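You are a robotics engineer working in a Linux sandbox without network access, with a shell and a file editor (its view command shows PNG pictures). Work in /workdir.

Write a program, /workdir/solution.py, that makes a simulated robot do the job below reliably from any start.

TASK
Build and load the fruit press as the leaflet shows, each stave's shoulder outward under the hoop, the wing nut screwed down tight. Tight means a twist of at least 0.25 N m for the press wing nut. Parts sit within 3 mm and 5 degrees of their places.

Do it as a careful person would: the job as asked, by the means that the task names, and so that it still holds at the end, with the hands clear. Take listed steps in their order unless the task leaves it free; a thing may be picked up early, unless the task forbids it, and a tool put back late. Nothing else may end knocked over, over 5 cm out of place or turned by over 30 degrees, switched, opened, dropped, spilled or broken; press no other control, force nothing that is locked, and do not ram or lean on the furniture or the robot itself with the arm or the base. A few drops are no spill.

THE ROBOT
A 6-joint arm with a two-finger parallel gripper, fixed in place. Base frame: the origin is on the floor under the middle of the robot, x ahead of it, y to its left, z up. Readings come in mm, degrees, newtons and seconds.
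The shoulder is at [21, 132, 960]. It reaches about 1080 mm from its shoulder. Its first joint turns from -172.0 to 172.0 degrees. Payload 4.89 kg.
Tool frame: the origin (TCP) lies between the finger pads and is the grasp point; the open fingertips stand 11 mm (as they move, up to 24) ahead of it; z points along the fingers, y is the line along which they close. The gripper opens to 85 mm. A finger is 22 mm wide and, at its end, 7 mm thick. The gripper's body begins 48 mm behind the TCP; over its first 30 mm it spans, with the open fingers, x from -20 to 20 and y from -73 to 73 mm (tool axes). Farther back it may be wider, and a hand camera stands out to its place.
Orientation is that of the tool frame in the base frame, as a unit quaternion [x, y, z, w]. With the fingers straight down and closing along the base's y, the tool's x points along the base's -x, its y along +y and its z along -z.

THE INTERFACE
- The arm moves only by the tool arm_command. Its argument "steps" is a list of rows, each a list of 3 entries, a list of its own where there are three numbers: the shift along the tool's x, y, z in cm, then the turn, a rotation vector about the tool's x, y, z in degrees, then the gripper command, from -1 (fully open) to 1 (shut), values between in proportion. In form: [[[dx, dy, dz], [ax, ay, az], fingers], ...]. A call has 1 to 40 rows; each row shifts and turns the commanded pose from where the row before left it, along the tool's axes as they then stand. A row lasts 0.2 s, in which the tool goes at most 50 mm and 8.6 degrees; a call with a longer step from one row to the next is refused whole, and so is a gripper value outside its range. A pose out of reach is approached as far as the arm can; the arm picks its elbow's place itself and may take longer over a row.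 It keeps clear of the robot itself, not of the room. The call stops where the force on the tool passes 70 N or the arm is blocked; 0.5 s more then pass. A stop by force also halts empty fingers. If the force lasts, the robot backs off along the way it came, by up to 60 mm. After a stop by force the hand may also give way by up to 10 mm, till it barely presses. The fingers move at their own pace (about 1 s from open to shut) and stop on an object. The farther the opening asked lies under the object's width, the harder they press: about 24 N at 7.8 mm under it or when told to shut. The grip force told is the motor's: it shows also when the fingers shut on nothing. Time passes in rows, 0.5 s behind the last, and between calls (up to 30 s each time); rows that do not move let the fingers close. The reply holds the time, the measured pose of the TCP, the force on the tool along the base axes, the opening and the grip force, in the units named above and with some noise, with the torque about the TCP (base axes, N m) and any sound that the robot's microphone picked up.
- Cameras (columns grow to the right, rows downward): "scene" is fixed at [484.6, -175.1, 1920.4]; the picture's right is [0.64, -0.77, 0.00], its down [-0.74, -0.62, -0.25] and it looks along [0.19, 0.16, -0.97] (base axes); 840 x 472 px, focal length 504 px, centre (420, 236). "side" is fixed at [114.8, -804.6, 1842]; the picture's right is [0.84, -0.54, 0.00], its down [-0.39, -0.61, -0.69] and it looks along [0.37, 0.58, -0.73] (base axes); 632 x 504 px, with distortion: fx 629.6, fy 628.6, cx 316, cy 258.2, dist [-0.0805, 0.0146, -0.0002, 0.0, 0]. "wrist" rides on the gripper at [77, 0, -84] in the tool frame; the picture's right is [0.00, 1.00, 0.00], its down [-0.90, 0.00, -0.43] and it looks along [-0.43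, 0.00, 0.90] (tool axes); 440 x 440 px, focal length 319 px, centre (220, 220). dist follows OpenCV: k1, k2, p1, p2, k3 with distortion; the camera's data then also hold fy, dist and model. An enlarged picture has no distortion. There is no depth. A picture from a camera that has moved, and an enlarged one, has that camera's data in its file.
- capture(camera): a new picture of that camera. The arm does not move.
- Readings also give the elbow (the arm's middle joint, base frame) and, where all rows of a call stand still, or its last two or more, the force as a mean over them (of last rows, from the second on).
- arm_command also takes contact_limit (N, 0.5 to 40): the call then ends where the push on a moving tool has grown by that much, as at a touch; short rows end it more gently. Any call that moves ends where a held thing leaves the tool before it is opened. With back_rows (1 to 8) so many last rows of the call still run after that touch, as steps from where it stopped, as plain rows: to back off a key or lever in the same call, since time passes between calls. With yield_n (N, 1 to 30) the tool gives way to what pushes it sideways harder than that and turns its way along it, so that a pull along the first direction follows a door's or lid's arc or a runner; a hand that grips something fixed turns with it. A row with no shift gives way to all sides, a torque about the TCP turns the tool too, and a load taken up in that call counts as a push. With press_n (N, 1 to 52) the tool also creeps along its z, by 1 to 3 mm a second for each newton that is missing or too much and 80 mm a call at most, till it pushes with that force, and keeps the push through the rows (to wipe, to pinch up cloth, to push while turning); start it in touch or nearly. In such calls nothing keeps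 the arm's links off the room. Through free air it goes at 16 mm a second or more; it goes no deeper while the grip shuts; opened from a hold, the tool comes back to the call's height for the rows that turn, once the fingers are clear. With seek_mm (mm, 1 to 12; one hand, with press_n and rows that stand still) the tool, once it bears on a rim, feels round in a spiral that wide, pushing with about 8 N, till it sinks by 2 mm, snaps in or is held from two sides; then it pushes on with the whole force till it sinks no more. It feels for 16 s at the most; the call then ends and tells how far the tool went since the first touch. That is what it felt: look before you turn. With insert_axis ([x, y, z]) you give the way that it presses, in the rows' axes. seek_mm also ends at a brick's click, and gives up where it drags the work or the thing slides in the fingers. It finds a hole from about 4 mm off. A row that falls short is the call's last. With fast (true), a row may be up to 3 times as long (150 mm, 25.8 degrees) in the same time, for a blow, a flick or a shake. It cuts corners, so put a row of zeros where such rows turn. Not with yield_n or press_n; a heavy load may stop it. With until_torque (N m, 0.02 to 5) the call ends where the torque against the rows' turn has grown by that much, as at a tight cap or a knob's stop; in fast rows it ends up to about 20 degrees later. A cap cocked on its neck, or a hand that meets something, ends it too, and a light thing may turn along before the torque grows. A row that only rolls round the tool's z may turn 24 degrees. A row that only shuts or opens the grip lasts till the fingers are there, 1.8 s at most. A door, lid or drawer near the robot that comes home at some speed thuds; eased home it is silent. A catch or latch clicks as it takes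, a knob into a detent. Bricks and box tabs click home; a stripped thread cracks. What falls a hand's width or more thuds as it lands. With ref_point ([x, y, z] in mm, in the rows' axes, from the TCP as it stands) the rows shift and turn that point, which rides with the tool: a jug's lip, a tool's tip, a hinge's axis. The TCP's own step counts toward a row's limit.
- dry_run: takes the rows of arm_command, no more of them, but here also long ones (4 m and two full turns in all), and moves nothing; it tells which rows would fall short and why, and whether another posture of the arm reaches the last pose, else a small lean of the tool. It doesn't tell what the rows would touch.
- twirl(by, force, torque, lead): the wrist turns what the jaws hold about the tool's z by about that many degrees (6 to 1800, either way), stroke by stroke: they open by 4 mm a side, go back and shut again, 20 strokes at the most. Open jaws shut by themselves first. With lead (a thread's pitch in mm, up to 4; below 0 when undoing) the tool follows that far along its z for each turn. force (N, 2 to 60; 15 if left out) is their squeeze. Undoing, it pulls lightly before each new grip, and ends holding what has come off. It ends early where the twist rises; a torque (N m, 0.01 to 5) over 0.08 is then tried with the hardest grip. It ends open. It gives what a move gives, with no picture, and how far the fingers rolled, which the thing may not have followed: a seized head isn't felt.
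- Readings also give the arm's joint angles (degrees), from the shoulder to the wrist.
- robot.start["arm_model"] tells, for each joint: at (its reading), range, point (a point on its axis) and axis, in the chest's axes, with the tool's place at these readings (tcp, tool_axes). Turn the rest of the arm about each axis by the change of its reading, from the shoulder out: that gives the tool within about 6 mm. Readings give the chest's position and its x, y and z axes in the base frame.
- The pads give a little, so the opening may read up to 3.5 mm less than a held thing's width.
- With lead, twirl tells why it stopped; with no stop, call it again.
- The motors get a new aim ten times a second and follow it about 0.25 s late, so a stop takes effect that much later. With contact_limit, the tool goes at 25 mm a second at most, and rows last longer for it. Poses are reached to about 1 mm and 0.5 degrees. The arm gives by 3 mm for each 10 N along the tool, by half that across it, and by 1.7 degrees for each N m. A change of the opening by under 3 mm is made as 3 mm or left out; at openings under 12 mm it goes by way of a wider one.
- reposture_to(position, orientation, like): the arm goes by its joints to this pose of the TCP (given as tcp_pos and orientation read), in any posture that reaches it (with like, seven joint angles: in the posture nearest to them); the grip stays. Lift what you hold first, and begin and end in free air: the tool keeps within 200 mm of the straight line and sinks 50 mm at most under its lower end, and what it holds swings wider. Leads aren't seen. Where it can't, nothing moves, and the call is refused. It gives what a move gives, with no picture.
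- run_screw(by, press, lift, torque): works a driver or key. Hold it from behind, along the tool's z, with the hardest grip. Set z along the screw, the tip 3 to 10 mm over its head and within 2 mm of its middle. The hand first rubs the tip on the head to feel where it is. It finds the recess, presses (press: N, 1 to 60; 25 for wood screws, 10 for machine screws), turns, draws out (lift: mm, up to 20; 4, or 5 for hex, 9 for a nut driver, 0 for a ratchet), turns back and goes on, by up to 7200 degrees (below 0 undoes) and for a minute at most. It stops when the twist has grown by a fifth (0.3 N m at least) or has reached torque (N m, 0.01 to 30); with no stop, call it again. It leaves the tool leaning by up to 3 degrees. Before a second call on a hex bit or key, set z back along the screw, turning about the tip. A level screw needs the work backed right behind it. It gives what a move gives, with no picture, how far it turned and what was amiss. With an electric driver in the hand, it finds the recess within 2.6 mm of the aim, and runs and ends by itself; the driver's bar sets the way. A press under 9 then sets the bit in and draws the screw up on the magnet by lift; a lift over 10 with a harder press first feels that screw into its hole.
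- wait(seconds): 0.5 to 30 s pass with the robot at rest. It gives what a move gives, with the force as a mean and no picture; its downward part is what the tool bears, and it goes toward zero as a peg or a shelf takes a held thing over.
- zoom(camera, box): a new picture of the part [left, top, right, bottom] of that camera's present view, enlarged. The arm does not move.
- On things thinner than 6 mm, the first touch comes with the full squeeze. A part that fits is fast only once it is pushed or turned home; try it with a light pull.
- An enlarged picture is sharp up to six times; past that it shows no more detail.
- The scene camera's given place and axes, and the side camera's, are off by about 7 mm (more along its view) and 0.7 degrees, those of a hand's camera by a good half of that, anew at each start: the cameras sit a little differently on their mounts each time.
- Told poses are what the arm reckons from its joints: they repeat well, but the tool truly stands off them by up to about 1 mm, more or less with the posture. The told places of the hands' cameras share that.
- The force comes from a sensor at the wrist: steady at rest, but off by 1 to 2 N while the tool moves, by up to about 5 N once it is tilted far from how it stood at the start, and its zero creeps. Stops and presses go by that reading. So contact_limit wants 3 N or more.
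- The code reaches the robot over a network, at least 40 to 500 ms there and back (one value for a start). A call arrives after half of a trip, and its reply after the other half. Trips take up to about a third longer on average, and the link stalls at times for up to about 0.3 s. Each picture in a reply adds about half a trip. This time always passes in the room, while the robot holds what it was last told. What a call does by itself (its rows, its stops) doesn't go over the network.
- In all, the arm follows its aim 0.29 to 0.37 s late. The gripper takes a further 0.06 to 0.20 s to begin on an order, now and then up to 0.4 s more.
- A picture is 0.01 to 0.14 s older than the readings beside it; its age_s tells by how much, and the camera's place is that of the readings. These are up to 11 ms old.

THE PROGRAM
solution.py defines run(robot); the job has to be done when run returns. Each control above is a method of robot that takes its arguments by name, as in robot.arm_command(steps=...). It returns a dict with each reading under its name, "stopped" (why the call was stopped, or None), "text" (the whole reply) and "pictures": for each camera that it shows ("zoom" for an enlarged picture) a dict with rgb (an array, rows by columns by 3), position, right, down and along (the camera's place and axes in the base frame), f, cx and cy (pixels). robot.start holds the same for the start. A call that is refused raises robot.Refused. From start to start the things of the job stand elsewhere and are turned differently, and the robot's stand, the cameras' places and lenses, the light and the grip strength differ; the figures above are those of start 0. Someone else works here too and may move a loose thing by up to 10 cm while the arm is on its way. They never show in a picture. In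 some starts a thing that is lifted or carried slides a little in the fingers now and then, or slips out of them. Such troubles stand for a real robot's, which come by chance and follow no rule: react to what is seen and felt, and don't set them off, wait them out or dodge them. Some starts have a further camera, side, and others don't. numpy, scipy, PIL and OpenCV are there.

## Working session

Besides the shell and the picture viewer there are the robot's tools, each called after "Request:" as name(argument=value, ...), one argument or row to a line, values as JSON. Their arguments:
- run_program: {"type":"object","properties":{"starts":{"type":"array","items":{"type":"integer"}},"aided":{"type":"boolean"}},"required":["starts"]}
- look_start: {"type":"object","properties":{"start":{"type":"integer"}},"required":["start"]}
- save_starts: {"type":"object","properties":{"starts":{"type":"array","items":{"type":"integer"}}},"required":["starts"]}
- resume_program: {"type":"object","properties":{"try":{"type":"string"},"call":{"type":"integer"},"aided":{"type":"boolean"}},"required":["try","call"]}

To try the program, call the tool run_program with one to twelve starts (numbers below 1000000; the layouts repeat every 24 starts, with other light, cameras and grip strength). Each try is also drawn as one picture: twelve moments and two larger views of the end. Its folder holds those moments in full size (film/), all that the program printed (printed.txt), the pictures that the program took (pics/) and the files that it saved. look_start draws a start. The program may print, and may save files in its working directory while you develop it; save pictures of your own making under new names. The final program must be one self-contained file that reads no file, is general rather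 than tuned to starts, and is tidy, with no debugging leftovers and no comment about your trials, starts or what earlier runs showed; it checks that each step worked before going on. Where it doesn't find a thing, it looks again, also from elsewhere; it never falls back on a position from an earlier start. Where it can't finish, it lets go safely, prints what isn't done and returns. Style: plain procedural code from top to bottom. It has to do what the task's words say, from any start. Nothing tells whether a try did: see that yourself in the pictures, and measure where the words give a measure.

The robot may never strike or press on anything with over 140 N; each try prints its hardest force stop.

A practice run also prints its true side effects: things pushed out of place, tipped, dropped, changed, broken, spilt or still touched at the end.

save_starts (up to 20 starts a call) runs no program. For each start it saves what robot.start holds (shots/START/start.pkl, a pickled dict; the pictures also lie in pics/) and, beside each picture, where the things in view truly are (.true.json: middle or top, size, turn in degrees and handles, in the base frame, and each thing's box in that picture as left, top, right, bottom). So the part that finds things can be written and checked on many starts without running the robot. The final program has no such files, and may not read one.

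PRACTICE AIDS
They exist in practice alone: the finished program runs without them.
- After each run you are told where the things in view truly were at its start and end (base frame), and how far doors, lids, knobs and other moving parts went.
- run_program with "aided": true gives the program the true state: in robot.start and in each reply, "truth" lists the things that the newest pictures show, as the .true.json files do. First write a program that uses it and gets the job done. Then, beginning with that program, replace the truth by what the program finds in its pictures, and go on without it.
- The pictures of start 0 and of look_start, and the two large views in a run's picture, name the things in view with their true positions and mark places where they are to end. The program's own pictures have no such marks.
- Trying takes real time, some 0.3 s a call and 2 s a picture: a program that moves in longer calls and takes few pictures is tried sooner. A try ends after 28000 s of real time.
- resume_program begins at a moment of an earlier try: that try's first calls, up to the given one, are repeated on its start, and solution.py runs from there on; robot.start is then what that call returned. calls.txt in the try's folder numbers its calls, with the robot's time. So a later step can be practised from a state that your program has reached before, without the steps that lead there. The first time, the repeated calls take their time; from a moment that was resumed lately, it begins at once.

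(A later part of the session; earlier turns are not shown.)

```bash
cd /workdir; ls; wc -l src/*.py; cat build.sh; cat dev/cfg.py
```

```text
build.sh
dev
lf
lg
lib0.py
ll
lr
m0.png
m1.png
mont.py
pics
runs
shots
solution.py
src
start0
   150 src/a_head.py
   121 src/b_shapes.py
   134 src/c_arm.py
    81 src/d_cam.py
   131 src/e_fit.py
   344 src/f_find.py
   412 src/g_plan.py
   150 src/h_look.py
   593 src/i_steps.py
  2116 total
#!/bin/bash
cd /workdir; if [ "$1" = final ]; then cat src/*.py > solution.py; else cat src/*.py dev/tail.py $@ > solution.py; fi
python -c "import ast;ast.parse(open('solution.py').read())" && python -m pyflakes solution.py 2>/dev/null; wc -l solution.py
RUN = None; LIMIT = 950; MOST = 3; PROB = {'pulp bundle': 0.17, 'board': 0.22, 'stave': 0.05, 'hoop': 0.35, 'block': 0.2, 'wing nut': 0.5}; RAD = {'stave': 110, 'hoop': 130}
```

```bash
cd /workdir; cat src/i_steps.py
```

```text
# ---------------------------------------------------------------- taking and setting down

def holding(job):
    """Whether the fingers still hold the thing as they took it."""
    if job["held"] and abs(job["width"] - job["held"]["width"]) > max(4.0, job["held"]["width"] / 4):
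        job["held"] = None
    return job["held"] is not None


def held_pose(job):
    return job["tool"] @ inverse(job["held"]["grip"])


def borne_out(job, thing, view, least):
    """False where a picture shows the place that a thing should be in, but not the thing."""
    cover(job["things"], [view], thing)
    found = best_fit(thing["kind"], [thing["pose"]], [view], (2, 2, 1, 1, 1, 3), (3, 2, 1))
    return found["sights"] < 0.12 or found["score"] > least


def find_swing(job, start, view, pads):
    """Looks how far the held thing has swung round between the pads, so that it can be put down safely."""
    swung = [dict(start, pose=pads @ pose(pitch=angle) @ inverse(pads) @ start["pose"]) for angle in range(-84, 85, 7)]
    for thing in swung:
        fit(thing, [view], (1, 0.02, 4, 4, 4, 4), (16, 11, 8, 5, 3, 2), about=pads)
        judge(thing, [view])
    best = max(swung, key=lambda thing: thing["score"] * min(thing["sights"], 0.3))
    if best["score"] > 0.5:
        job["held"]["grip"] = inverse(best["pose"]) @ job["tool"]


def measure_held(job, pushed=False):
    """Looks by its ends how far the held thing has sunk, drooped or been pushed round.

    False where that doesn't fit the picture, unless the thing has often been put back already.
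    """
    start = {"kind": job["held"]["kind"], "pose": held_pose(job)}
    view = take_view(job, middle_of(start), SHAPES[start["kind"]]["radius"] + 15)
    points, normals, image = silhouette_edges(start, view)
    ends = (abs(normals[:, 1]) > 0.4) & in_sight(view, points)
    points, normals = apply(inverse(start["pose"]), points[ends]), normals[ends]
    pads, up = job["tool"] @ pose((0, 0, fingertip(job["width"]) - 8)), way_out(job["tool"])
    pads[:3, 0], pads[:3, 2] = np.cross(up, pads[:3, 1]), -up
    lever, scale = apply(inverse(pads), middle_of(start))[0], scale_at(view, middle_of(start))
    sag, droop = (0.3, 3.0) if pushed else (3.0, -np.copysign(3.0, lever) if abs(lever) > 8 else 0.02)
    slack = 3.0 if start["kind"] != "stave" else 0.8 if pushed else 1.8

    def edges(thing, _):
        return apply(thing["pose"], points), normals, image

    def match(thing):
        falls = find_edges(view, *edges(thing, view), slack * scale, max(2.0, 0.6 * scale))[1]
        return np.mean(np.minimum(falls / 0.15, 1))

    best, most = start, max(0.4, match(start) + 0.2) if len(points) > 3 else 1.0
    for down, about in ((0, 0), (2, 0), (4, 0), (0, 2), (2, 2), (0, -2 if pushed else 4)) if most < 1 else ():
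        thing = dict(start, pose=pads @ pose((0, 0, down * sag), pitch=about * droop) @ inverse(pads) @ start["pose"])
        fit(thing, [view], (0.02, 0.02, sag, 0.02, abs(droop), 0.02), (4, 2.5, 1.5, 1), edges, about=pads)
        if match(thing) > most and (middle_of(thing) - middle_of(start)) @ up < 4:
            best, most = thing, match(thing) + 0.05
    job["held"]["grip"] = inverse(best["pose"]) @ job["tool"]
    if borne_out(job, best, view, 0.45):
        return True
    find_swing(job, start, view, pads)
    return job["held"]["moves"] > 3


def trimmed(job, goal, point):
    """The goal, shifted by as much as a point that rides with the tool lags behind its aim."""
    return shifted(goal, (apply(job["aim"], point) - apply(job["tool"], point)).clip(-2, 2))


def still_there(job, thing, least):
    """Whether a new picture bears out a thing's pose. Of one thing, that is doubted only once."""
    if thing.get("doubted") or borne_out(job, thing, take_view(job), least):
        return True
    thing["doubted"] = True
    return False


def take(job, thing, plan):
    """Grips a thing, with a look before and after. False where it wasn't there, or isn't in the fingers as planned."""
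    tool = plan["tool"]
    job["opening"] = plan["opening"]
    if not (travel(job, column(job, tool, [80])[0]) and still_there(job, thing, thing["score"] / 2)):
        return False
    move(job, column(job, tool, (55, 35)), step=20)
    down = move(job, [trimmed(job, tool, ORIGIN)], step=5, contact_limit=5)
    depth = points_of(thing)[:, 2].max() - lowest_finger(job["tool"], job["width"])
    if down or depth > 4.5 and norm(job["tool"][:3, 3] - tool[:3, 3]) < 8 and move(job, column(job, job["aim"], [0.5])):
        set_grip(job, 0)
        miss = np.r_[(inverse(tool) @ job["tool"])[:3, 3], turn_between(tool, job["tool"])] * (1, 0, 1, 0, 1, 0)
        grip = nudged(plan["grip"], miss)
        if abs(job["width"] - plan["width"]) < 4:
            thing["pose"] = job["tool"] @ inverse(grip)
            if still_there(job, thing, 0.45):
                job["held"] = dict(plan, grip=grip, moves=thing.get("moves", 0) + 1)
                forget(job, thing)
                return True
        set_grip(job, plan["opening"])
    thing["missed"] = [*thing.get("missed", ()), tool[:3, 3]]
    move(job, column(job, job["aim"], (20, 50, 80)), step=20)
    return False


def let_go(job):
    """Opens the fingers a little and draws the hand up; gives the thing as it was left."""
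    thing = {"kind": job["held"]["kind"], "pose": held_pose(job), "moves": job["held"]["moves"], "score": 0.5}
    set_grip(job, min(FULLY_OPEN, job["width"] + RELEASE))
    job["held"] = None
    job["things"].append(thing)
    move(job, column(job, job["aim"], (8, 20, 40, 70, 100)), step=20)
    return thing


def let_tip(job):
    """Loosens the grip on a tilted thing and draws the hand back low, so that the upper finger tips it upright."""
    place = apply(held_pose(job), SHAPES[job["held"]["kind"]]["middle"])
    set_grip(job, job["width"] + RELEASE - 1)
    job["held"] = None
    low = shifted(job["aim"], -np.clip(lowest_finger(job["tool"], job["width"]) - job["table"] - 2, 0, 5) * UP)
    back = way_back(low)
    move(job, [shifted(low, 0.1 * back), shifted(low, 0.45 * back), shifted(low, back + 10 * UP)], step=2.5)
    move(job, [shifted(job["aim"], 100 * UP)], step=20)
    inspect(job, place, (-80, 0, 80), 300)


def lower(job, goal, entry):
    """Lowers the held thing till it bears. True where that is on the goal, and not on the rim of its entry."""
    tool = goal @ job["held"]["grip"]
    foot = inverse(job["held"]["grip"])[:3, 3]
    over = max(entry + 4, held_pose(job)[2, 3] - goal[2, 3] - 3)
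    if move(job, [trimmed(job, shifted(tool, over * UP), foot)], step=5, contact_limit=TOUCH):
        tool = trimmed(job, tool, foot)
        move(job, [shifted(tool, (entry + 3) * UP), shifted(tool, -15 * UP)], step=2, contact_limit=TOUCH)
    return holding(job) and held_pose(job)[2, 3] - goal[2, 3] < (9.0 if entry != THREAD_LEAD_IN else 3.5)


def waiting_pose(job, goal):
    """Where the held thing is measured before it goes in: over its goal, or a stave out where its foot shows."""
    frame = shifted(goal["pose"], (goal["entry"] + 12) * UP + goal["door"])
    tool = frame @ job["held"]["grip"]
    rise = lowest_safe(job, tool, 4, obstacles(job)) - tool[2, 3] if norm(goal["door"]) else 0
    return shifted(frame, max(0, rise) * UP)


def set_down(job, goal):
    """Carries the held thing to a goal and feels for its seat there. False where it finds none or is lost."""
    frame = goal["pose"]
    if norm(held_pose(job)[:3, 3] - frame[:3, 3]) < 6 and norm(turn_between(held_pose(job), frame)) < 8:
        move(job, [shifted(job["aim"], 4 * UP)])
        return holding(job) and lower(job, frame, 0.0)
    for _ in range(3):
        if carry(job, waiting_pose(job, goal)):
            break
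        if holding(job):
            move(job, column(job, job["aim"], [15]), step=10)
        if not holding(job) or not measure_held(job, True) and "place" in goal:
            return False
    else:
        return False
    for tried, (ahead, aside) in enumerate(FEELERS):
        if not holding(job) or not measure_held(job, tried > 0) and "place" in goal:
            break
        if goal["threaded"] and lean_of(frame @ job["held"]["grip"]) > 3:
            break
        along = np.cross((frame @ job["held"]["grip"])[:3, 1], UP)
        if lower(job, shifted(frame, ahead * along + aside * np.cross(UP, along)), goal["entry"]):
            return True
        if holding(job):
            back = waiting_pose(job, goal) @ job["held"]["grip"]
            raised = shifted(job["aim"], max(5, back[2, 3] - job["aim"][2, 3]) * UP)
            move(job, [raised, shifted(back, (raised[2, 3] - back[2, 3]) * UP)], step=10)
    return False


def lower_blind(job):
    """Lowers the hand straight down till what it holds bears on something."""
    move(job, [shifted(job["aim"], (job["table"] + 10 - job["aim"][2, 3]) * UP)], step=5, contact_limit=4)


def put_aside(job):
    """Sets the held thing on a free spot of the table, as upright as it can; or else lets it go where it bears."""
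    held, points = job["held"], obstacles(job)
    thing = {"kind": held["kind"], "pose": held_pose(job)}
    attitudes = [pose(), *(tipping_attitude(held, lean) for lean in (55, 40, 20, 0)),
                 laid_flat(job, thing["kind"], thing["pose"])]
    spots = (spot for attitude in attitudes if attitude is not None for spot in free_spots(job, thing, attitude))
    spot = next((spot for spot in spots if room_to_set(job, spot, held, points) > 8), None)
    if not (spot and set_down(job, spot)) and holding(job):
        lower_blind(job)
    return let_go(job) if holding(job) else None


def drag(job, thing, tool, shift):
    """Presses the shut fingers on a fallen thing, draws it over the table and looks for it anew."""
    job["opening"] = 0
    travel(job, column(job, tool, [60])[0])
    move(job, column(job, tool, [20]), step=20)
    if not move(job, [shifted(tool, -12 * UP)], step=3, contact_limit=TOUCH):
        move(job, [job["aim"]] * 4 + [shifted(job["aim"], shift)], step=3, press_n=6)
        job["aim"] = job["tool"]
        move(job, [shifted(job["aim"], 8 * UP + 12 * shift / norm(shift))], step=5)
    move(job, column(job, job["aim"], (20, 50, 80)), step=20)
    thing["pose"] = shifted(thing["pose"], shift)
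    inspect(job, middle_of(thing), (-80, 0, 80), 300)


def lie_in_basket(job, block):
    """How far from the spindle a block lies, the way toward that, and how far it is turned from a lower block."""
    across = apply(inverse(block["pose"]), job["press"][:3, 3])[1]
    inward = np.copysign(1, across) * direction(heading(block["pose"][:3, 1]))
    return abs(across), inward, wrapped(heading(inward) - heading(job["press"][:3, 0]), 180)


def lies_awry(job, thing):
    """Whether a thing is a block that lies flat on the boards, too far out or too askew for the fingers."""
    distance, _, skew = lie_in_basket(job, thing)
    return (thing["kind"] == "block" and in_press(job, thing) and stands(thing) and (distance > 22.5 or abs(skew) > 9)
            and thing["pose"][2, 3] - job["press"][2, 3] < SHOULDER + 3 and not lying_over(job, thing))


def push_in(job, block):
    """Straddles the spindle with open fingers, pushes a block up to it with one of them and turns it into line."""
    distance, inward, skew = lie_in_basket(job, block)
    place = np.r_[job["press"][:2, 3], block["pose"][2, 3] + 16 + fingertip(FULLY_OPEN)] + 0.6 * inward
    tool = min((tool_pose(place, heading(inward) + side) for side in (-90, 90)),
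               key=lambda tool: abs(wrapped(posture(job["arm"], tool)["roll"] + skew / 2)))
    job["opening"] = FULLY_OPEN
    travel(job, column(job, tool, [60])[0])
    move(job, column(job, tool, [25]), step=20)
    if move(job, [trimmed(job, tool, ORIGIN)], step=3, contact_limit=5):
        job["opening"], pressed = 72, shifted(job["aim"], 6 * inward)
        move(job, [pressed, pressed] + round_spindle(job, pressed, skew), step=3, contact_limit=10)
        set_grip(job, 75.5)
        block["pose"] = round_spindle(job, shifted(block["pose"], (distance - 18.7) * inward), skew)[-1]
    move(job, column(job, job["aim"], (20, 50, 80)), step=20)


def look_for_fallen(job, grip):
    """Looks for a part that has slipped out of a grip, and whether it has upset the press."""
    below, lost = np.r_[job["tool"][:2, 3], job["table"] + 45], job["tool"] @ inverse(grip["grip"])
    if job["width"] > 3:
        lower_blind(job)
        set_grip(job, min(FULLY_OPEN, job["width"] + RELEASE))
    move(job, column(job, job["aim"], (20, 60, 100)), step=20)
    inspect(job, below, (-80, 0, 80), 330)
    if norm(below - job["press"][:3, 3]) < 150:
        check_press(job)
    if short_of(job, [grip["kind"]]):
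        survey(job)
    for thing in job["things"]:
        if thing["kind"] == grip["kind"] and is_loose(thing):
            name_top(thing, lost)


def carry_out(job, thing, plan):
    """Takes a thing to the plan's goal and checks it there."""
    if not take(job, thing, plan):
        if thing["score"] < 0.55:
            look_anew(job, thing)
        return
    if not in_press(job, thing) and not (thing["kind"] == "stave" and stands(thing)):
        slide_out(job)
    goal = plan["goal"]
    seated = goal["threaded"] and on_spindle(job, thing) or set_down(job, goal)
    if not seated or goal["threaded"] and not start_nut(job):
        if not (holding(job) and put_aside(job)):
            look_for_fallen(job, plan)
        elif "place" in goal:
            check_press(job)
    elif goal["threaded"]:
        job["tight"] = screw_down(job)
        job["things"].append(dict(thing, place=goal["place"], pose=goal["pose"]))
    elif goal["tilted"]:
        let_tip(job)
    else:
        thing = let_go(job)
        if "place" in goal:
            thing.update(place=goal["place"], goal=goal["pose"], pose=goal["pose"])
            check_place(job, thing)


# ---------------------------------------------------------------- checking the press

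def near_enough(thing, limit=2.8, angle=4.5):
    """Whether a part lies on its goal, to within a distance and an angle."""
    error = middle_of(thing) - apply(thing["goal"], SHAPES[thing["kind"]]["middle"])
    return norm(error[:2]) < limit and error[2] < 4 and norm(turn_between(thing["goal"], thing["pose"])) < angle


def in_place(job, thing, views, fresh):
    """Checks that the views show a part at its goal, or it counts as loose; an earlier one must be clearly off."""
    name, goal = thing["kind"], thing["goal"]
    cover(job["things"], views, thing)
    found = best_fit(name, [goal], views, SEATED if name == "stave" else STACKED, (4, 3, 2, 1.5, 1))
    if found["sights"] < (0.5 if fresh else 1.0):
        return
    if found["score"] < (0.75 if fresh else 0.5) and name not in ("stave", "hoop"):
        guesses = [goal @ pose((x, y, 0), yaw) for x in (-5, 5) for y in (-5, 5) for yaw in (-12, 0, 12)]
        found = max(found, best_fit(name, guesses, views, STACKED, (7, 5, 3, 2, 1.5, 1)), key=score_of)
    found["goal"] = goal
    if fresh:
        limit = 2.6 if name in ("stave", "hoop") or thing["moves"] > 3 else 2.3 if name == "block" else 1.8
        least, angle = (0.2, 4.5) if name == "hoop" else (0.5, 3.5)
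        there = found["score"] > least and near_enough(found, limit, angle)
    else:
        there = found["score"] > 0.25 and (found["score"] < 0.6 or near_enough(found))
    if not there:
        thing.update(found, left=thing.pop("place"))


def placed(job):
    """The parts in their places, in the order of the leaflet."""
    return [thing for step in STEPS for thing in job["things"] if thing.get("place", [None])[0] == step]


def check_parts(job, views, fresh):
    """Checks the parts that have just gone in, and those others that an open basket shows."""
    for thing in placed(job)[::-1]:
        is_fresh = any(thing is other for other in fresh)
        if is_fresh or thing["kind"] != "stave":
            in_place(job, thing, views, is_fresh)


def check_place(job, thing):
    """Looks at a part that has just been set in the press; at the staves, once they all stand."""
    if thing["kind"] != "stave":
        check_parts(job, press_views(job, middle_of(thing)[2] - job["press"][2, 3], (-50, 50)), [thing])
    elif thing["place"][0] not in steps_to_do(job):
        check_press(job)


def check_press(job):
    """Looks from all round whether the parts are still in their places, above all those of the latest step."""
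    views, parts = inspect_press(job), placed(job)
    check_parts(job, views, [thing for thing in parts if thing["place"][0] == parts[-1]["place"][0]])


# ---------------------------------------------------------------- the wing nut

def round_spindle(job, tool, angle):
    """Poses that take the tool round the spindle by an angle, clockwise as seen from above."""
    parts = np.linspace(0, angle, int(abs(angle) / 4.7) + 2)[1:]
    return [job["press"] @ pose(yaw=-part) @ inverse(job["press"]) @ tool for part in parts]


def stroke(job):
    """Presses on the nut and turns it as far as the wrist goes. False where the twist rises first."""
    angle = STROKE_END - posture(job["arm"], job["tool"])["roll"]
    return move(job, round_spindle(job, job["aim"], angle), press_n=6, until_torque=0.15)


def start_nut(job):
    """Turns the held nut on to the thread, and tries with a light pull whether it has caught."""
    for _ in range(3):
        if not stroke(job) and holding(job):
            move(job, round_spindle(job, job["aim"], STROKE_START - posture(job["arm"], job["tool"])["roll"]))
        move(job, [shifted(job["aim"], 3 * UP)])
        if not move(job, [shifted(job["aim"], 25 * UP)], step=1, contact_limit=8):
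            return holding(job)
        if not (holding(job) and set_down(job, job["held"]["goal"])):
            break
    return False


def grip_anew(job):
    """Lets go of the nut, turns back over its wings by half a turn and grips it again."""
    tool = tool_pose((*job["press"][:2, 3], job["tool"][2, 3]), heading(job["tool"][:3, 0]))
    set_grip(job, job["held"]["width"] + 10)
    job["aim"] = job["tool"]
    raised = shifted(job["aim"], 28 * UP)
    move(job, [raised, raised, round_spindle(job, raised, -90)[-1], shifted(tool, 28 * UP)], step=15)
    move(job, [trimmed(job, tool, ORIGIN)], step=5, contact_limit=TOUCH)
    set_grip(job, 0)


def tighten(job):
    """Turns on degree by degree till the nut bears the twist wanted."""
    for _ in range(20):
        move(job, round_spindle(job, job["aim"], 1.0))
        if job["twist"] > TIGHT:
            return True
    return False


def screw_down(job):
    """Screws the started nut down on the blocks, tightens it and lets go. False where it isn't tight."""
    top, tight = job["tool"][2, 3], False
    for _ in range(24):
        if posture(job["arm"], job["tool"])["roll"] > STROKE_END - 90:
            grip_anew(job)
        tight = holding(job) and not stroke(job) and tighten(job)
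        if tight or not holding(job):
            break
    down = top - job["tool"][2, 3]
    set_grip(job, job["width"] + 14)
    job["held"], job["aim"] = None, job["tool"]
    move(job, column(job, job["aim"], (10, 30, 60)), step=20)
    return tight and down > 6


# ---------------------------------------------------------------- the leaflet's steps

def filled(job, step):
    """The numbers of a step's places that hold their part."""
    return [thing["place"][1] for thing in placed(job) if thing["place"][0] == step]


def steps_to_do(job):
    return [step for step, (_, _, places) in STEPS.items() if len(filled(job, step)) < len(places)]


def built_over(job):
    """The parts in their places that belong to steps after the first one that is still to do."""
    steps = list(STEPS)
    return [thing for thing in placed(job) if steps.index(thing["place"][0]) > steps.index(steps_to_do(job)[0])]


def open_goals(job, step):
    """The goals for the places of a step that are still empty."""
    name, entry, places = STEPS[step]
    done, goals = filled(job, step), []
    for index, place in enumerate(places):
        if index in done:
            continue
        frame, turns = job["press"] @ pose(*place), [0]
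        goal = make_goal(frame, 0.5, entry=entry, place=(step, index))
        if name == "stave":
            before, after = ((index + side) % len(places) in done for side in (-1, 1))
            goal.update(cost=1.5 - 0.7 * (before or after), facing=0.4 * (before - after) * frame[:3, 1],
                        door=30 * frame[:3, 0])
        elif name == "wing nut":
            tool = frame @ tool_pose(ORIGIN)
            turn = posture(job["arm"], tool)["roll"] - STROKE_START
            turns = [turn, turn + 180]
            goal.update(cost=5, facing=-5 * (pose(yaw=turn) @ tool)[:3, 0], threaded=True)
        elif name in ("hoop", "block"):
            turns = [0, 180]
        goals += [dict(goal, pose=frame @ pose(yaw=turn)) for turn in turns]
    return goals


def plan_aside(job, thing, *ignored):
    """A plan that stands a thing on a free spot, or else lays it there on its side."""
    plan = plan_move(job, thing, free_spots(job, thing, pose()), *ignored)
    if plan or stands(thing):
        return plan
    attitude = pose(roll=NUT_ON_SIDE) if thing["pose"][2, 2] < -0.9 else laid_flat(job, thing["kind"], thing["pose"])
    spots = free_spots(job, thing, attitude)
    for spot in spots:
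        spot["cost"] += 4 * spot["pose"][:3, 2] @ direction(heading(spot["pose"][:3, 3])) + 4
    return plan_righting(job, thing, *ignored) or plan_move(job, thing, spots, *ignored)


def movable(job, thing):
    """The other parts that may be moved for a thing's sake."""
    return [other for other in [*filter(is_loose, job["things"]), *built_over(job)] if other is not thing]


def lying_over(job, thing, goal=None):
    """The uppermost movable part that lies on a thing in the press, or in its place at a goal; or None."""
    level = goal["pose"][2, 3] if goal else middle_of(thing)[2] + 5
    outline_points = KDTree(points_of(dict(thing, pose=goal["pose"]) if goal else thing)[:, :2])
    above = [other for other in movable(job, thing) if in_press(job, other) and middle_of(other)[2] > level
             and np.sum(outline_points.query(points_of(other)[:, :2])[0] < 1.5) > 8]
    return max(above, key=lambda other: middle_of(other)[2], default=None)


def in_the_way(job, plan, others):
    """Those of the others that leave the hand no room to carry out a plan."""
    return [other for other in others if room_to_take(job, plan, points_of(other))[0] <= ROOM_TO_TAKE
            or room_to_set(job, plan["goal"], plan, points_of(other)) <= LEAST_GAP]


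def make_way(job, thing, goals, depth=0):
    """A thing to set aside, with its plan: the one that can't be put in as it stands, or one in its way."""
    if upper := lying_over(job, thing):
        return make_way(job, upper, [], depth)
    others = movable(job, thing)
    wish = plan_move(job, thing, goals, *others)
    crowded = wish and any(room_to_set(job, wish["goal"], wish, points_of(other)) <= LEAST_GAP for other in others)
    if not (crowded or wish and thing.get("moves", 0) > 1) and (plan := plan_aside(job, thing)):
        return thing, plan
    if in_press(job, thing):
        others += [other for other in placed(job) if other["place"][0] == steps_to_do(job)[0] and other is not thing]
    wish = wish or plan_aside(job, thing, *others)
    for other in in_the_way(job, wish, others) if wish and depth < 2 else ():
        if study(job, other) and (found := make_way(job, other, [], depth + 1))[1]:
            return found
    return thing, None


def free_up(job, thing, goals):
    """Rights a thing that can't be put in as it lies, moves it into the open, or clears the way to it."""
    moved, plan = make_way(job, thing, goals)
    if plan:
        carry_out(job, moved, plan)
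    elif is_known(job, thing) and not in_press(job, thing) and (plan := plan_drag(job, thing)):
        drag(job, thing, *plan)


def clear_round_press(job):
    """Sets aside those parts that the hand could not take once the basket stands."""
    basket = np.vstack([apply(job["press"] @ pose(*place), SHAPES[name]["surface"])
                        for name, _, places in list(STEPS.values())[:4] for place in places])

    def hemmed_in(thing):
        return (thing["kind"] in ("block", "wing nut") and norm(middle_of(thing) - job["press"][:3, 3]) < 200
                and all(room_to_take(job, grip, basket)[0] <= 5 for grip in grips_for(job, thing) if grip["cost"] < 3))

    for _ in range(6):
        thing = next(filter(hemmed_in, job["things"]), None)
        if thing and study(job, thing):
            free_up(job, thing, [])


def next_part(job, name):
    """The loose part of a kind to take next: the uppermost in the press, else the nearest that gave no trouble."""
    def order(thing):
        if in_press(job, thing):
            return 0, -middle_of(thing)[2]
        return 1 + thing.get("tries", 0), norm(middle_of(thing) - job["press"][:3, 3])

    return min((thing for thing in job["things"] if thing["kind"] == name and is_loose(thing)), key=order, default=None)


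def work_on(job, step, thing):
    """Makes one try at putting a part in a place of a step, or at clearing the way for that."""
    goals = open_goals(job, step) if thing["pose"][2, 2] > 0.95 else []
    for goal in goals:
        goal["cost"] += norm(goal["pose"][:3, 3] - thing["pose"][:3, 3]) / (5 if in_press(job, thing) else 200)
    free = sorted((goal for goal in goals if not lying_over(job, thing, goal)), key=lambda goal: goal["cost"])
    plan = not lying_over(job, thing) and plan_move(job, thing, free)
    vacant = "left" in thing and all(other["place"] != thing["left"] for other in placed(job))
    thing["tries"] = thing.get("tries", 0) + 1
    hard = built_over(job) or not plan or thing["tries"] > 3
    if lies_awry(job, thing) and thing["tries"] % 3 == 1:
        push_in(job, thing)
    elif vacant and hard and near_enough(thing, 2.8 if thing["tries"] < 6 else 3.6):
        thing["place"] = thing["left"]
    elif plan:
        carry_out(job, thing, plan)
    elif goals and not free and not in_press(job, thing):
        free_up(job, lying_over(job, thing, goals[0]), [])
    elif thing["tries"] > 1 or next_part(job, thing["kind"]) is thing:
        free_up(job, thing, free)
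    plain_to_see = in_press(job, thing) and thing["score"] > 0.6
    if is_known(job, thing) and is_loose(thing) and thing["tries"] > 3 and not plain_to_see:
        look_anew(job, thing)


def build(job):
    """Keeps working on the first step that has an empty place, till none is left or one won't come right."""
    tries, surveys = Counter(), Counter()
    while steps := steps_to_do(job):
        step, (name, _, places) = steps[0], STEPS[steps[0]]
        if tries[step] > 20 + 5 * len(places) or surveys[step] > 5:
            return
        if name == "stave" and not tries[step]:
            clear_round_press(job)
        tries[step] += 1
        thing = next_part(job, name)
        if not thing:
            surveys[step] += 1
            survey(job, (0, 40, -40)[surveys[step] % 3])
            inspect_press(job)
        elif study(job, thing):
            work_on(job, step, thing)


def run(robot):
    job = {"robot": robot, "arm": measure_arm(robot.start), "frame": np.eye(4), "opening": FULLY_OPEN,
           "cast": np.zeros(2), "things": [], "held": None, "tight": False, "chance": np.random.default_rng(0)}
    take_reading(job, robot.start)
    job["aim"] = job["tool"]
    try:
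        if find_press(job):
            survey(job)
            if short_of(job, GRIPS):
                survey(job, 40)
            build(job)
    except robot.Refused as refusal:
        print("The robot refused a call:", refusal)
        job["aim"] = job["tool"]
    if job["held"]:
        lower_blind(job)
        let_go(job)
    move(job, column(job, job["aim"], [80]))
    undone = steps_to_do(job) + ([] if job["tight"] else ["tightening the nut"])
    print("Not done: " + ", ".join(undone) + "." if undone else "The press is built and loaded, and its nut is tight.")
```

```bash
cd /workdir; cat src/a_head.py src/b_shapes.py src/c_arm.py
```

```text
"""Builds and loads the fruit press in the order of its leaflet.

The wrist camera surveys the table and is calibrated on the press base. Every part is
then looked at again, gripped, measured in the hand, set down by touch and checked.
Lengths are in mm and angles in degrees; a pose is a 4 x 4 matrix in the robot's base frame,
turned so that x points at the table.
"""
import itertools
from collections import Counter

import cv2
import numpy as np
from scipy import ndimage
from scipy.spatial import ConvexHull, KDTree
from scipy.spatial.transform import Rotation

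ORIGIN = np.zeros(3)
UP = np.array([0.0, 0.0, 1.0])

# The press. Its frame lies on the basket floor, at the spindle, with x along the rib.
FLOOR_OVER_TABLE = 42.0
POCKET_DEPTH = 16.0
SPINDLE_TOP = 136.0
SHOULDER = 78.0
THREAD_LEAD_IN = 5.0

# The leaflet's steps: the kind of part, how deep it sinks in, and each place and turn in the press's frame.
STEPS = {
    "the pulp bundles": ("pulp bundle", POCKET_DEPTH, [((0, 29.5, 0), 90), ((0, -29.5, 0), 270)]),
    "the boards": ("board", 0, [((0, 31, 62), 90), ((0, -31, 62), 270)]),
    "the staves": ("stave", POCKET_DEPTH, [((64 * np.cos(np.radians(yaw)), 64 * np.sin(np.radians(yaw)), 0), yaw)
                                           for yaw in range(18, 360, 36)]),
    "the hoop": ("hoop", 25, [((0, 0, SHOULDER), 90)]),
    "the lower blocks": ("block", 0, [((21, 0, 76), 90), ((-21, 0, 76), 90)]),
    "the upper blocks": ("block", 0, [((0, 21, 98), 0), ((0, -21, 98), 0)]),
    "the wing nut": ("wing nut", THREAD_LEAD_IN, [((0, 0, SPINDLE_TOP - THREAD_LEAD_IN), 0)]),
}

# Groups of kinds: those that are never moved, that look alike, and that may stand in numbers.
FIXTURES = ("base", "spindle", "leaflet", "rack")
HALF_MOONS = ("pulp bundle", "board")
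CROWD = ("pulp bundle", "stave", "block", "wing nut")

# The pitch and roll in which things may rest on the table.
UPRIGHT = [(0, 0)]
NUT_ON_SIDE = 113
LYING = {"pulp bundle": [(90, 0), (-90, 0)], "board": [(0, 0), (90, 0), (-90, 0)],
         "stave": [(90, 0), (-90, 0), (0, 90)], "wing nut": [(0, 180), (0, NUT_ON_SIDE)]}

# The arm swings to its right as far as the robot's mast, and farther with its elbow under the mast's head.
MAST_SWING, MAST_SLOPE, MAST_HEAD = 107.0, 0.14, 1330.0
# The cosines of the angles by which the wrist may fold back on the forearm, and the hand turn toward it.
MOST_FOLD, MOST_TUCK = -0.69, -0.8
NEAREST_WRIST = 200.0  # to the shoulder

# The wrist camera in the tool frame.
CAMERA_PLACE = np.array([77.0, 0.0, -83.0])
CAMERA_AXES = np.array([[0.0, 1.0, 0.0], [-0.9027, 0.0, -0.4303], [-0.4303, 0.0, 0.9027]])
CAMERA_TILT = 25.5
CAMERA_FOCAL = 318.9
CAMERA_SIZE = 440

# How far a fit may move a pose, along and round its three axes.
MOUNT_SPREAD = (4.0, 4.0, 7.0, 0.5, 0.5, 0.5)
STANDING = (8.0, 8.0, 0.02, 0.01, 0.01, 30.0)
STACKED = (4.0, 4.0, 0.5, 0.5, 0.5, 6.0)
SEATED = (0.3, 0.3, 6.0, 1.0, 1.0, 1.0)
TUMBLED = (15.0, 15.0, 15.0, 20.0, 20.0, 20.0)

# Colours against the table's: log(R/G), log(B/G) and the range of the log of the brightness.
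COLOURS = {"table": [(0.0, 0.0, -0.42, 0.2)], "dark": [(0.02, 0.01, -9.0, -0.62)],
           "white": [(0.05, -0.05, 0.1, 9.0)], "red": [(0.58, -0.02, -9.0, 9.0)],
           "pale": [(0.11, -0.18, -0.9, 9.0), (0.18, -0.27, 0.0, 9.0)],
           "oak": [(0.28, -0.37, -9.0, 0.1)], "brown": [(0.29, -0.2, -9.0, -0.15)]}
WOODS = ("pale", "oak", "brown")
# The colours that a known thing of a colour accounts for, where that is more than its own.
ACCOUNTS_FOR = {"oak": ("oak", "brown"), "white": ("white", "pale", "red", "brown"), "steel": ("dark",)}

CELL = 4.0  # of the grid in which things are sought
FARTHEST = 1130.0  # from the robot, for a part
FULLY_OPEN = 85.0
RELEASE = 7.0  # by which the fingers open to let go
MOST_LEAN = 60.7  # of the fingers from straight down
LEAST_GAP = 0.4  # for the hand in the press
ROOM_TO_TAKE = 2.5  # for the hand on the table
TOUCH = 6.0  # N
TIGHT = 0.4  # N m
STROKE_START, STROKE_END = -130.0, 130.0  # the last joint's angles in turning the nut
FEELERS = ((0, 0), (0, 0), (2, 0), (-2, 0), (0, 1.6), (0, -1.6))  # shifts that are tried to find a seat


# ---------------------------------------------------------------- poses

def pose_from(rotation, place=ORIGIN):
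    result = np.eye(4)
    result[:3, :3], result[:3, 3] = rotation.as_matrix(), place
    return result


def pose(place=ORIGIN, yaw=0.0, pitch=0.0, roll=0.0):
    return pose_from(Rotation.from_euler("ZYX", [yaw, pitch, roll], degrees=True), place)


def tool_pose(place, yaw=0.0, lean=0.0):
    """Fingers down; yaw points away from the camera, and the fingers lean that way."""
    return pose(place, yaw, 180.0 - lean)


def inverse(frame):
    return np.linalg.inv(frame)


def apply(frame, points):
    return np.asarray(points, float) @ frame[:3, :3].T + frame[:3, 3]


def shifted(frame, shift):
    result = frame.copy()
    result[:3, 3] += shift
    return result


def nudged(frame, change):
    """The frame moved along and turned about its own axes by six numbers."""
    return frame @ pose_from(Rotation.from_rotvec(change[3:], degrees=True), change[:3])


def turn_between(first, second):
    return Rotation.from_matrix(first[:3, :3].T @ second[:3, :3]).as_rotvec(degrees=True)


def blend(first, second, share):
    result = nudged(first, np.r_[0, 0, 0, share * turn_between(first, second)])
    return shifted(result, share * (second[:3, 3] - first[:3, 3]))


def heading(vector):
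    return float(np.degrees(np.arctan2(vector[1], vector[0])))


def direction(angle):
    return np.array([np.cos(np.radians(angle)), np.sin(np.radians(angle)), 0.0])


def wrapped(angle, period=360.0):
    return (angle + period / 2) % period - period / 2


def norm(vectors):
    return np.sqrt(np.einsum("...i,...i", vectors, vectors))


# ---------------------------------------------------------------- shapes

def prism(outline, *heights):
    return np.array([(x, y, z) for z in heights for x, y in outline], float)


def oblong(left, right, half):
    return [(x, y) for x in (left, right) for y in (-half, half)]


def arc(radius, first=0.0, last=360.0, count=25, middle=0.0):
    return [(middle + radius * direction(angle)[0], radius * direction(angle)[1])
            for angle in np.linspace(first, last, count)]


def half_moon(radius, gap, middle, *heights):
    """A disc's part beyond a chord; the origin lies that middle's way from the disc's centre."""
    angle = np.degrees(np.arccos(gap / radius))
    return prism(arc(radius, -angle, angle, 13, -middle), *heights)


def ball(radius, middle):
    return np.vstack([prism(arc(radius * direction(angle)[0], count=13), radius * direction(angle)[1])
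                      for angle in range(-75, 76, 30)]) + middle


def surface_points(pieces, spacing):
    points = []
    for piece in pieces:
        for a, b, c in piece[ConvexHull(piece).simplices]:
            count = int(np.ceil(max(norm([b - a, c - b, a - c])) / spacing))
            i, j = np.triu_indices(count + 1)
            points.append(a + np.outer(i, b - a) / count + np.outer(count - j, c - a) / count)
    points = np.vstack(pieces + points)
    return points[np.unique(np.round(points / (0.7 * spacing)), axis=0, return_index=True)[1]]


def outside(planes, points):
    """About how far points lie outside the convex pieces with these faces; below zero within them."""
    return np.min([(points @ plane[:, :3].T + plane[:, 3]).max(1) for plane in planes], axis=0)


def shape(colour, count, pieces, turns=(), spacing=4.0):
    """A kind of thing: convex pieces that stand on z = 0, and the turns that leave it looking the same."""
    corners = np.vstack(pieces)
    middle = (corners.min(0) + corners.max(0)) / 2
    surface = surface_points(pieces, spacing)
    chance = np.random.default_rng(0)
    cloud = chance.uniform(corners.min(0) - 10, corners.max(0) + 10, (6000, 3))
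    planes = [ConvexHull(piece).equations for piece in pieces]
    depth = outside(planes, cloud)
    return {"colour": colour, "count": count, "pieces": pieces, "corners": corners, "middle": middle,
            "radius": norm(corners - middle).max(), "surface": surface, "spacing": spacing, "planes": planes,
            "inner": cloud[depth < 0][:50], "shell": cloud[(depth > 4) & (depth < 10) & (cloud[:, 2] > 0)][:70],
            "twins": [pose(middle, *turn) @ pose(-middle) for turn in ((0, 0, 0), *turns)]}


FLIP = [(0, 0, 180)]
TONGUE = oblong(-6.7, 1.4, 14.8) + [(2.7, -7.5), (3.1, 0), (2.7, 7.5)]
SHAPES = {
    "base": shape("red", 1, [prism(arc(95, count=49), 28, 52), prism(arc(80.5, count=11), 52, 58),
                             prism(oblong(-122, -121, 8.5) + oblong(-91, -90, 16.5), 33, 42)]
                  + [apply(pose(yaw=angle), piece) for angle in (0, 120, 240)
                     for piece in (prism(oblong(70, 114, 12), 0, 7), prism(oblong(66, 86, 10), 7, 28))],
                  spacing=5),
    "spindle": shape("steel", 1, [prism(arc(7, count=13), 0, SPINDLE_TOP)], spacing=3),
    "leaflet": shape("white", 1, [np.vstack([prism(oblong(0, 8, 210), 0), prism(oblong(160, 168, 210), 248)])],
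                     spacing=8),
    "rack": shape("brown", 1, [prism(oblong(-53, 53, 116), 0, 24)], spacing=5),
    "pulp bundle": shape("pale", 2, [np.vstack([half_moon(47.3, 10.3, 29.5, 0, 60),
                                                half_moon(50, 9, 29.5, 8, 52)])], FLIP),
    "board": shape("pale", 2, [half_moon(53, 8.6, 31, 1, 13)], FLIP),
    "stave": shape("oak", 10, [
        np.vstack([prism(oblong(-5.3, 5.3, 13.4), 0), prism(oblong(-6.7, 6.7, 14.8), 1, SHOULDER)]),
        np.vstack([prism(TONGUE, SHOULDER, 95.6), prism(oblong(-6.7, -3, 14.8), 103.0)])]),
    "hoop": shape("dark", 1, [prism(arc(68.4, angle, angle + 15, 2) + arc(72.4, angle, angle + 15, 2), 0, 18)
                              for angle in range(0, 360, 15)]
                  + [prism(oblong(71 * side, 94 * side, 7), 0, 18) for side in (-1, 1)], FLIP),
    "block": shape("brown", 4, [prism(oblong(-38.6, 38.6, 10.7), 0.3, 21.7)], [(0, 0, 90), (0, 0, 180), (0, 0, 270)]),
    "wing nut": shape("red", 1, [prism(arc(30), 0, 7.5), prism(arc(18.1), 7.5, 36),
                                 ball(9.3, (-54, 0, 27.5)), ball(9.3, (54, 0, 27.5))]
                      + [np.vstack([prism(arc(6, count=13, middle=22), 0),
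                                    prism(arc(6, count=13, middle=27.5), end)])[:, ::-1] for end in (-54, 54)]),
}


def base_edges():
    """Points on the edges of the base's bright top faces, each with the way that leads off its face."""
    edges = [(89.5 * way + 52 * UP, -way) for way in map(direction, range(0, 360, 4))]
    for angle in range(18, 360, 36):
        out, along = direction(angle), direction(angle + 90)
        for apothem, side, spread in ((76.6, 1, 1.5), (71.3, -1, 1), (56.7, 1, 1), (52.4, -1, 1)):
            edges += [(apothem * out + spread * step * along + 58 * UP, side * out) for step in range(-12, 13, 4)]
        edges += [(step * out + 15.25 * side * along + 58 * UP, -side * along)
                  for step in range(60, 70, 3) for side in (-1, 1)]
    edges += [(np.array([step * end, 5.5 * side, 50]), np.array([0, side, 0]))
              for step in range(15, 46, 3) for end in (-1, 1) for side in (-1, 1)]
    edges += [(5 * way + (FLOOR_OVER_TABLE + SPINDLE_TOP) * UP, way) for way in map(direction, range(0, 360, 10))]
    return np.array(edges).transpose(1, 0, 2)


BASE_EDGES = base_edges()


def hand_boxes(width):
    """The gripper and its camera at an opening, as the low and high corners of boxes in the tool frame."""
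    tip, half = fingertip(width), width / 2
    finger = [((-11, half, tip - 38), (11, half + 7, tip)),
              ((-11, half + 7, tip - 38), (11, half + 14, tip - 12)),
              ((-14, half, -48), (14, min(half + 32, 74), tip - 35)),
              ((-19.5, half - 4, -48), (19.5, half + 16, tip - 39))]
    other = [((x, -far, z), (wide, -near, deep)) for (x, near, z), (wide, far, deep) in finger]
    body = [((-20, -62 - width / 7, -84), (20, 62 + width / 7, -48)), ((-39, -39, -200), (39, 39, -80)),
            ((-58, -18, -115), (-37, 18, -77)), ((37, -14, -115), (102, 14, -76))]
    return np.array(finger + other + body, float)


def box_corners(box):
    return np.array(list(itertools.product(*box.T)))


# ---------------------------------------------------------------- the arm

def measure_arm(start):
    """Link lengths from the arm model that the robot reports."""
    model = start["arm_model"]
    point, across = np.array(model["point"]), np.array(model["axis"][1])

    def span(first, second):
        step = point[second] - point[first]
        return norm(step - across * (step @ across))

    return {"axis": point[0] + start["chest position"], "upper": span(1, 3), "fore": span(3, 4),
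            "wrist": span(4, 6) ** 2 - ((point[6] - point[5]) @ model["axis"][6]) ** 2,
            "side": (point[6] - point[0]) @ across,
            "hand": (model["tcp"] - point[5]) @ model["axis"][6], "roll": model["range"][6][1], "front": 0.0}


def posture(arm, tool):
    """Where the arm's joints lie for a tool pose, the last joint's angle, and how it stands to its limits."""
    along = tool[:3, 2]
    knuckle = tool[:3, 3] - arm["hand"] * along
    offset = knuckle - arm["axis"]
    swing = heading(offset) - np.degrees(np.arcsin(min(1.0, arm["side"] / norm(offset[:2]))))
    across = direction(swing + 90)
    out = np.cross(along, across)
    out /= norm(out)
    wrist = knuckle - np.sqrt(arm["wrist"]) * out
    reach = wrist - arm["side"] * across - arm["axis"]
    length = norm(reach)
    foot = (length ** 2 + arm["upper"] ** 2 - arm["fore"] ** 2) / (2 * length)
    rise = np.sqrt(max(0.0, arm["upper"] ** 2 - foot ** 2))
    elbow = arm["axis"] + (foot * reach + rise * np.cross(reach, across)) / length
    roll = np.degrees(np.arctan2(along @ np.cross(tool[:3, 0], out), -tool[:3, 0] @ out))
    limit = MAST_SWING + MAST_SLOPE * max(0.0, MAST_HEAD - elbow[2])
    return {"joints": np.array([elbow, arm["axis"] + reach, wrist, knuckle]), "roll": roll,
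            "spare": arm["upper"] + arm["fore"] - length, "swing": wrapped(swing - arm["front"]) + limit,
            "folded": length < NEAREST_WRIST or (wrist - elbow) @ out < MOST_FOLD * arm["fore"],
            "tucked": along @ across < MOST_TUCK}


def reachable(arm, tool, spare=4.0):
    stance = posture(arm, tool)
    return (stance["spare"] > spare and stance["swing"] > 0 and abs(stance["roll"]) < arm["roll"] - 3
            and not stance["folded"] and not stance["tucked"])


def grip_command(width):
    return float(np.clip(1 - 2 * width / FULLY_OPEN, -1, 1))


def fingertip(width):
    """How far the fingertips stand ahead of the TCP at an opening."""
    return np.sqrt(57.5 ** 2 - (width / 2 - 5.5) ** 2) - 33


def take_reading(job, reply):
    job["tool"] = job["frame"] @ pose_from(Rotation.from_quat(reply["orientation"]), reply["tcp_pos"])
    job["width"] = reply["grip_width"]
    job["twist"] = reply["wrist_torque"][2]
    return reply


def turn_frame(job, angle):
    """Turns the frame that the program works in about the robot's middle."""
    turn = pose(yaw=-angle)
    for name in ("frame", "tool", "aim"):
        job[name] = turn @ job[name]
    job["arm"].update(axis=apply(turn, job["arm"]["axis"]), front=job["arm"]["front"] - angle)
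    return turn


def move(job, path, step=45.0, **options):
    """Leads the tool through a list of poses. False where it touched something or fell short."""
    stops = [job["aim"]]
    for goal in path:
        start = stops[-1]
        count = int(np.ceil(max(norm(goal[:3, 3] - start[:3, 3]) / step, norm(turn_between(start, goal)) / 8, 1)))
        stops += [blend(start, goal, (k + 1) / count) for k in range(count)]
    stops.append(stops[-1])
    for first in range(0, len(stops) - 1, 40):
        part = stops[first:first + 41]
        rows = [[((inverse(a) @ b)[:3, 3] / 10).tolist(), turn_between(a, b).tolist(),
                 grip_command(job["opening"])] for a, b in zip(part, part[1:])]
        reply = take_reading(job, job["robot"].arm_command(steps=rows, **options))
        if reply["stopped"] or "out of reach" in reply["text"]:
            if "left the tool" in reply["text"]:
                set_grip(job, 0)
            job["aim"] = job["tool"]
            return False
        job["aim"] = part[-1]
    if not options:
        gap = norm(job["tool"][:3, 3] - job["aim"][:3, 3])
        job["aim"] = blend(job["aim"], job["tool"], 1.0 if gap > 3 else 0.3)
    return True


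def set_grip(job, opening):
    job["opening"] = opening
    rows = [[[0, 0, 0], [0, 0, 0], grip_command(opening)]] * 2
    take_reading(job, job["robot"].arm_command(steps=rows))


def swing_path(arm, start, goal):
    """Poses from one place in free air to another, turning the way that the last joint allows."""
    ends = [frame[:3, 3] - arm["axis"] for frame in (start, goal)]
    rolls = [posture(arm, frame)["roll"] for frame in (start, goal)]
    swings = [heading(end) for end in ends]
    plain = [pose(yaw=-swing) @ nudged(frame, [0, 0, 0, 0, 0, -roll])
             for frame, swing, roll in zip((start, goal), swings, rolls)]
    count = int(max(norm(ends[1] - ends[0]) / 42, abs(rolls[1] - rolls[0] - swings[1] + swings[0]) / 7)) + 1
    path = []
    for share in np.arange(1, count) / count:
        swing, roll, radius, height = np.array([1 - share, share]) @ [
            [swing, roll, norm(end[:2]), end[2]] for swing, roll, end in zip(swings, rolls, ends)]
        frame = nudged(pose(yaw=swing) @ blend(*plain, share), [0, 0, 0, 0, 0, roll])
        frame[:3, 3] = arm["axis"] + radius * direction(swing) + height * UP
        path.append(drawn_in(arm, frame))
    return path + [goal]


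def drawn_in(arm, tool, spare=4.0):
    """The pose, pulled toward the robot or away from its body as far as it takes to be within reach."""
    while True:
        stance, outward = posture(arm, tool), heading(tool[:3, 3] - arm["axis"])
        if stance["spare"] < spare:
            tool = shifted(tool, (stance["spare"] - spare - 0.5) * direction(outward))
        elif stance["folded"]:
            tool = shifted(tool, 4 * direction(outward))
        elif stance["swing"] < 0:
            tool = shifted(tool, 4 * direction(outward + 90))
        else:
            return tool
```

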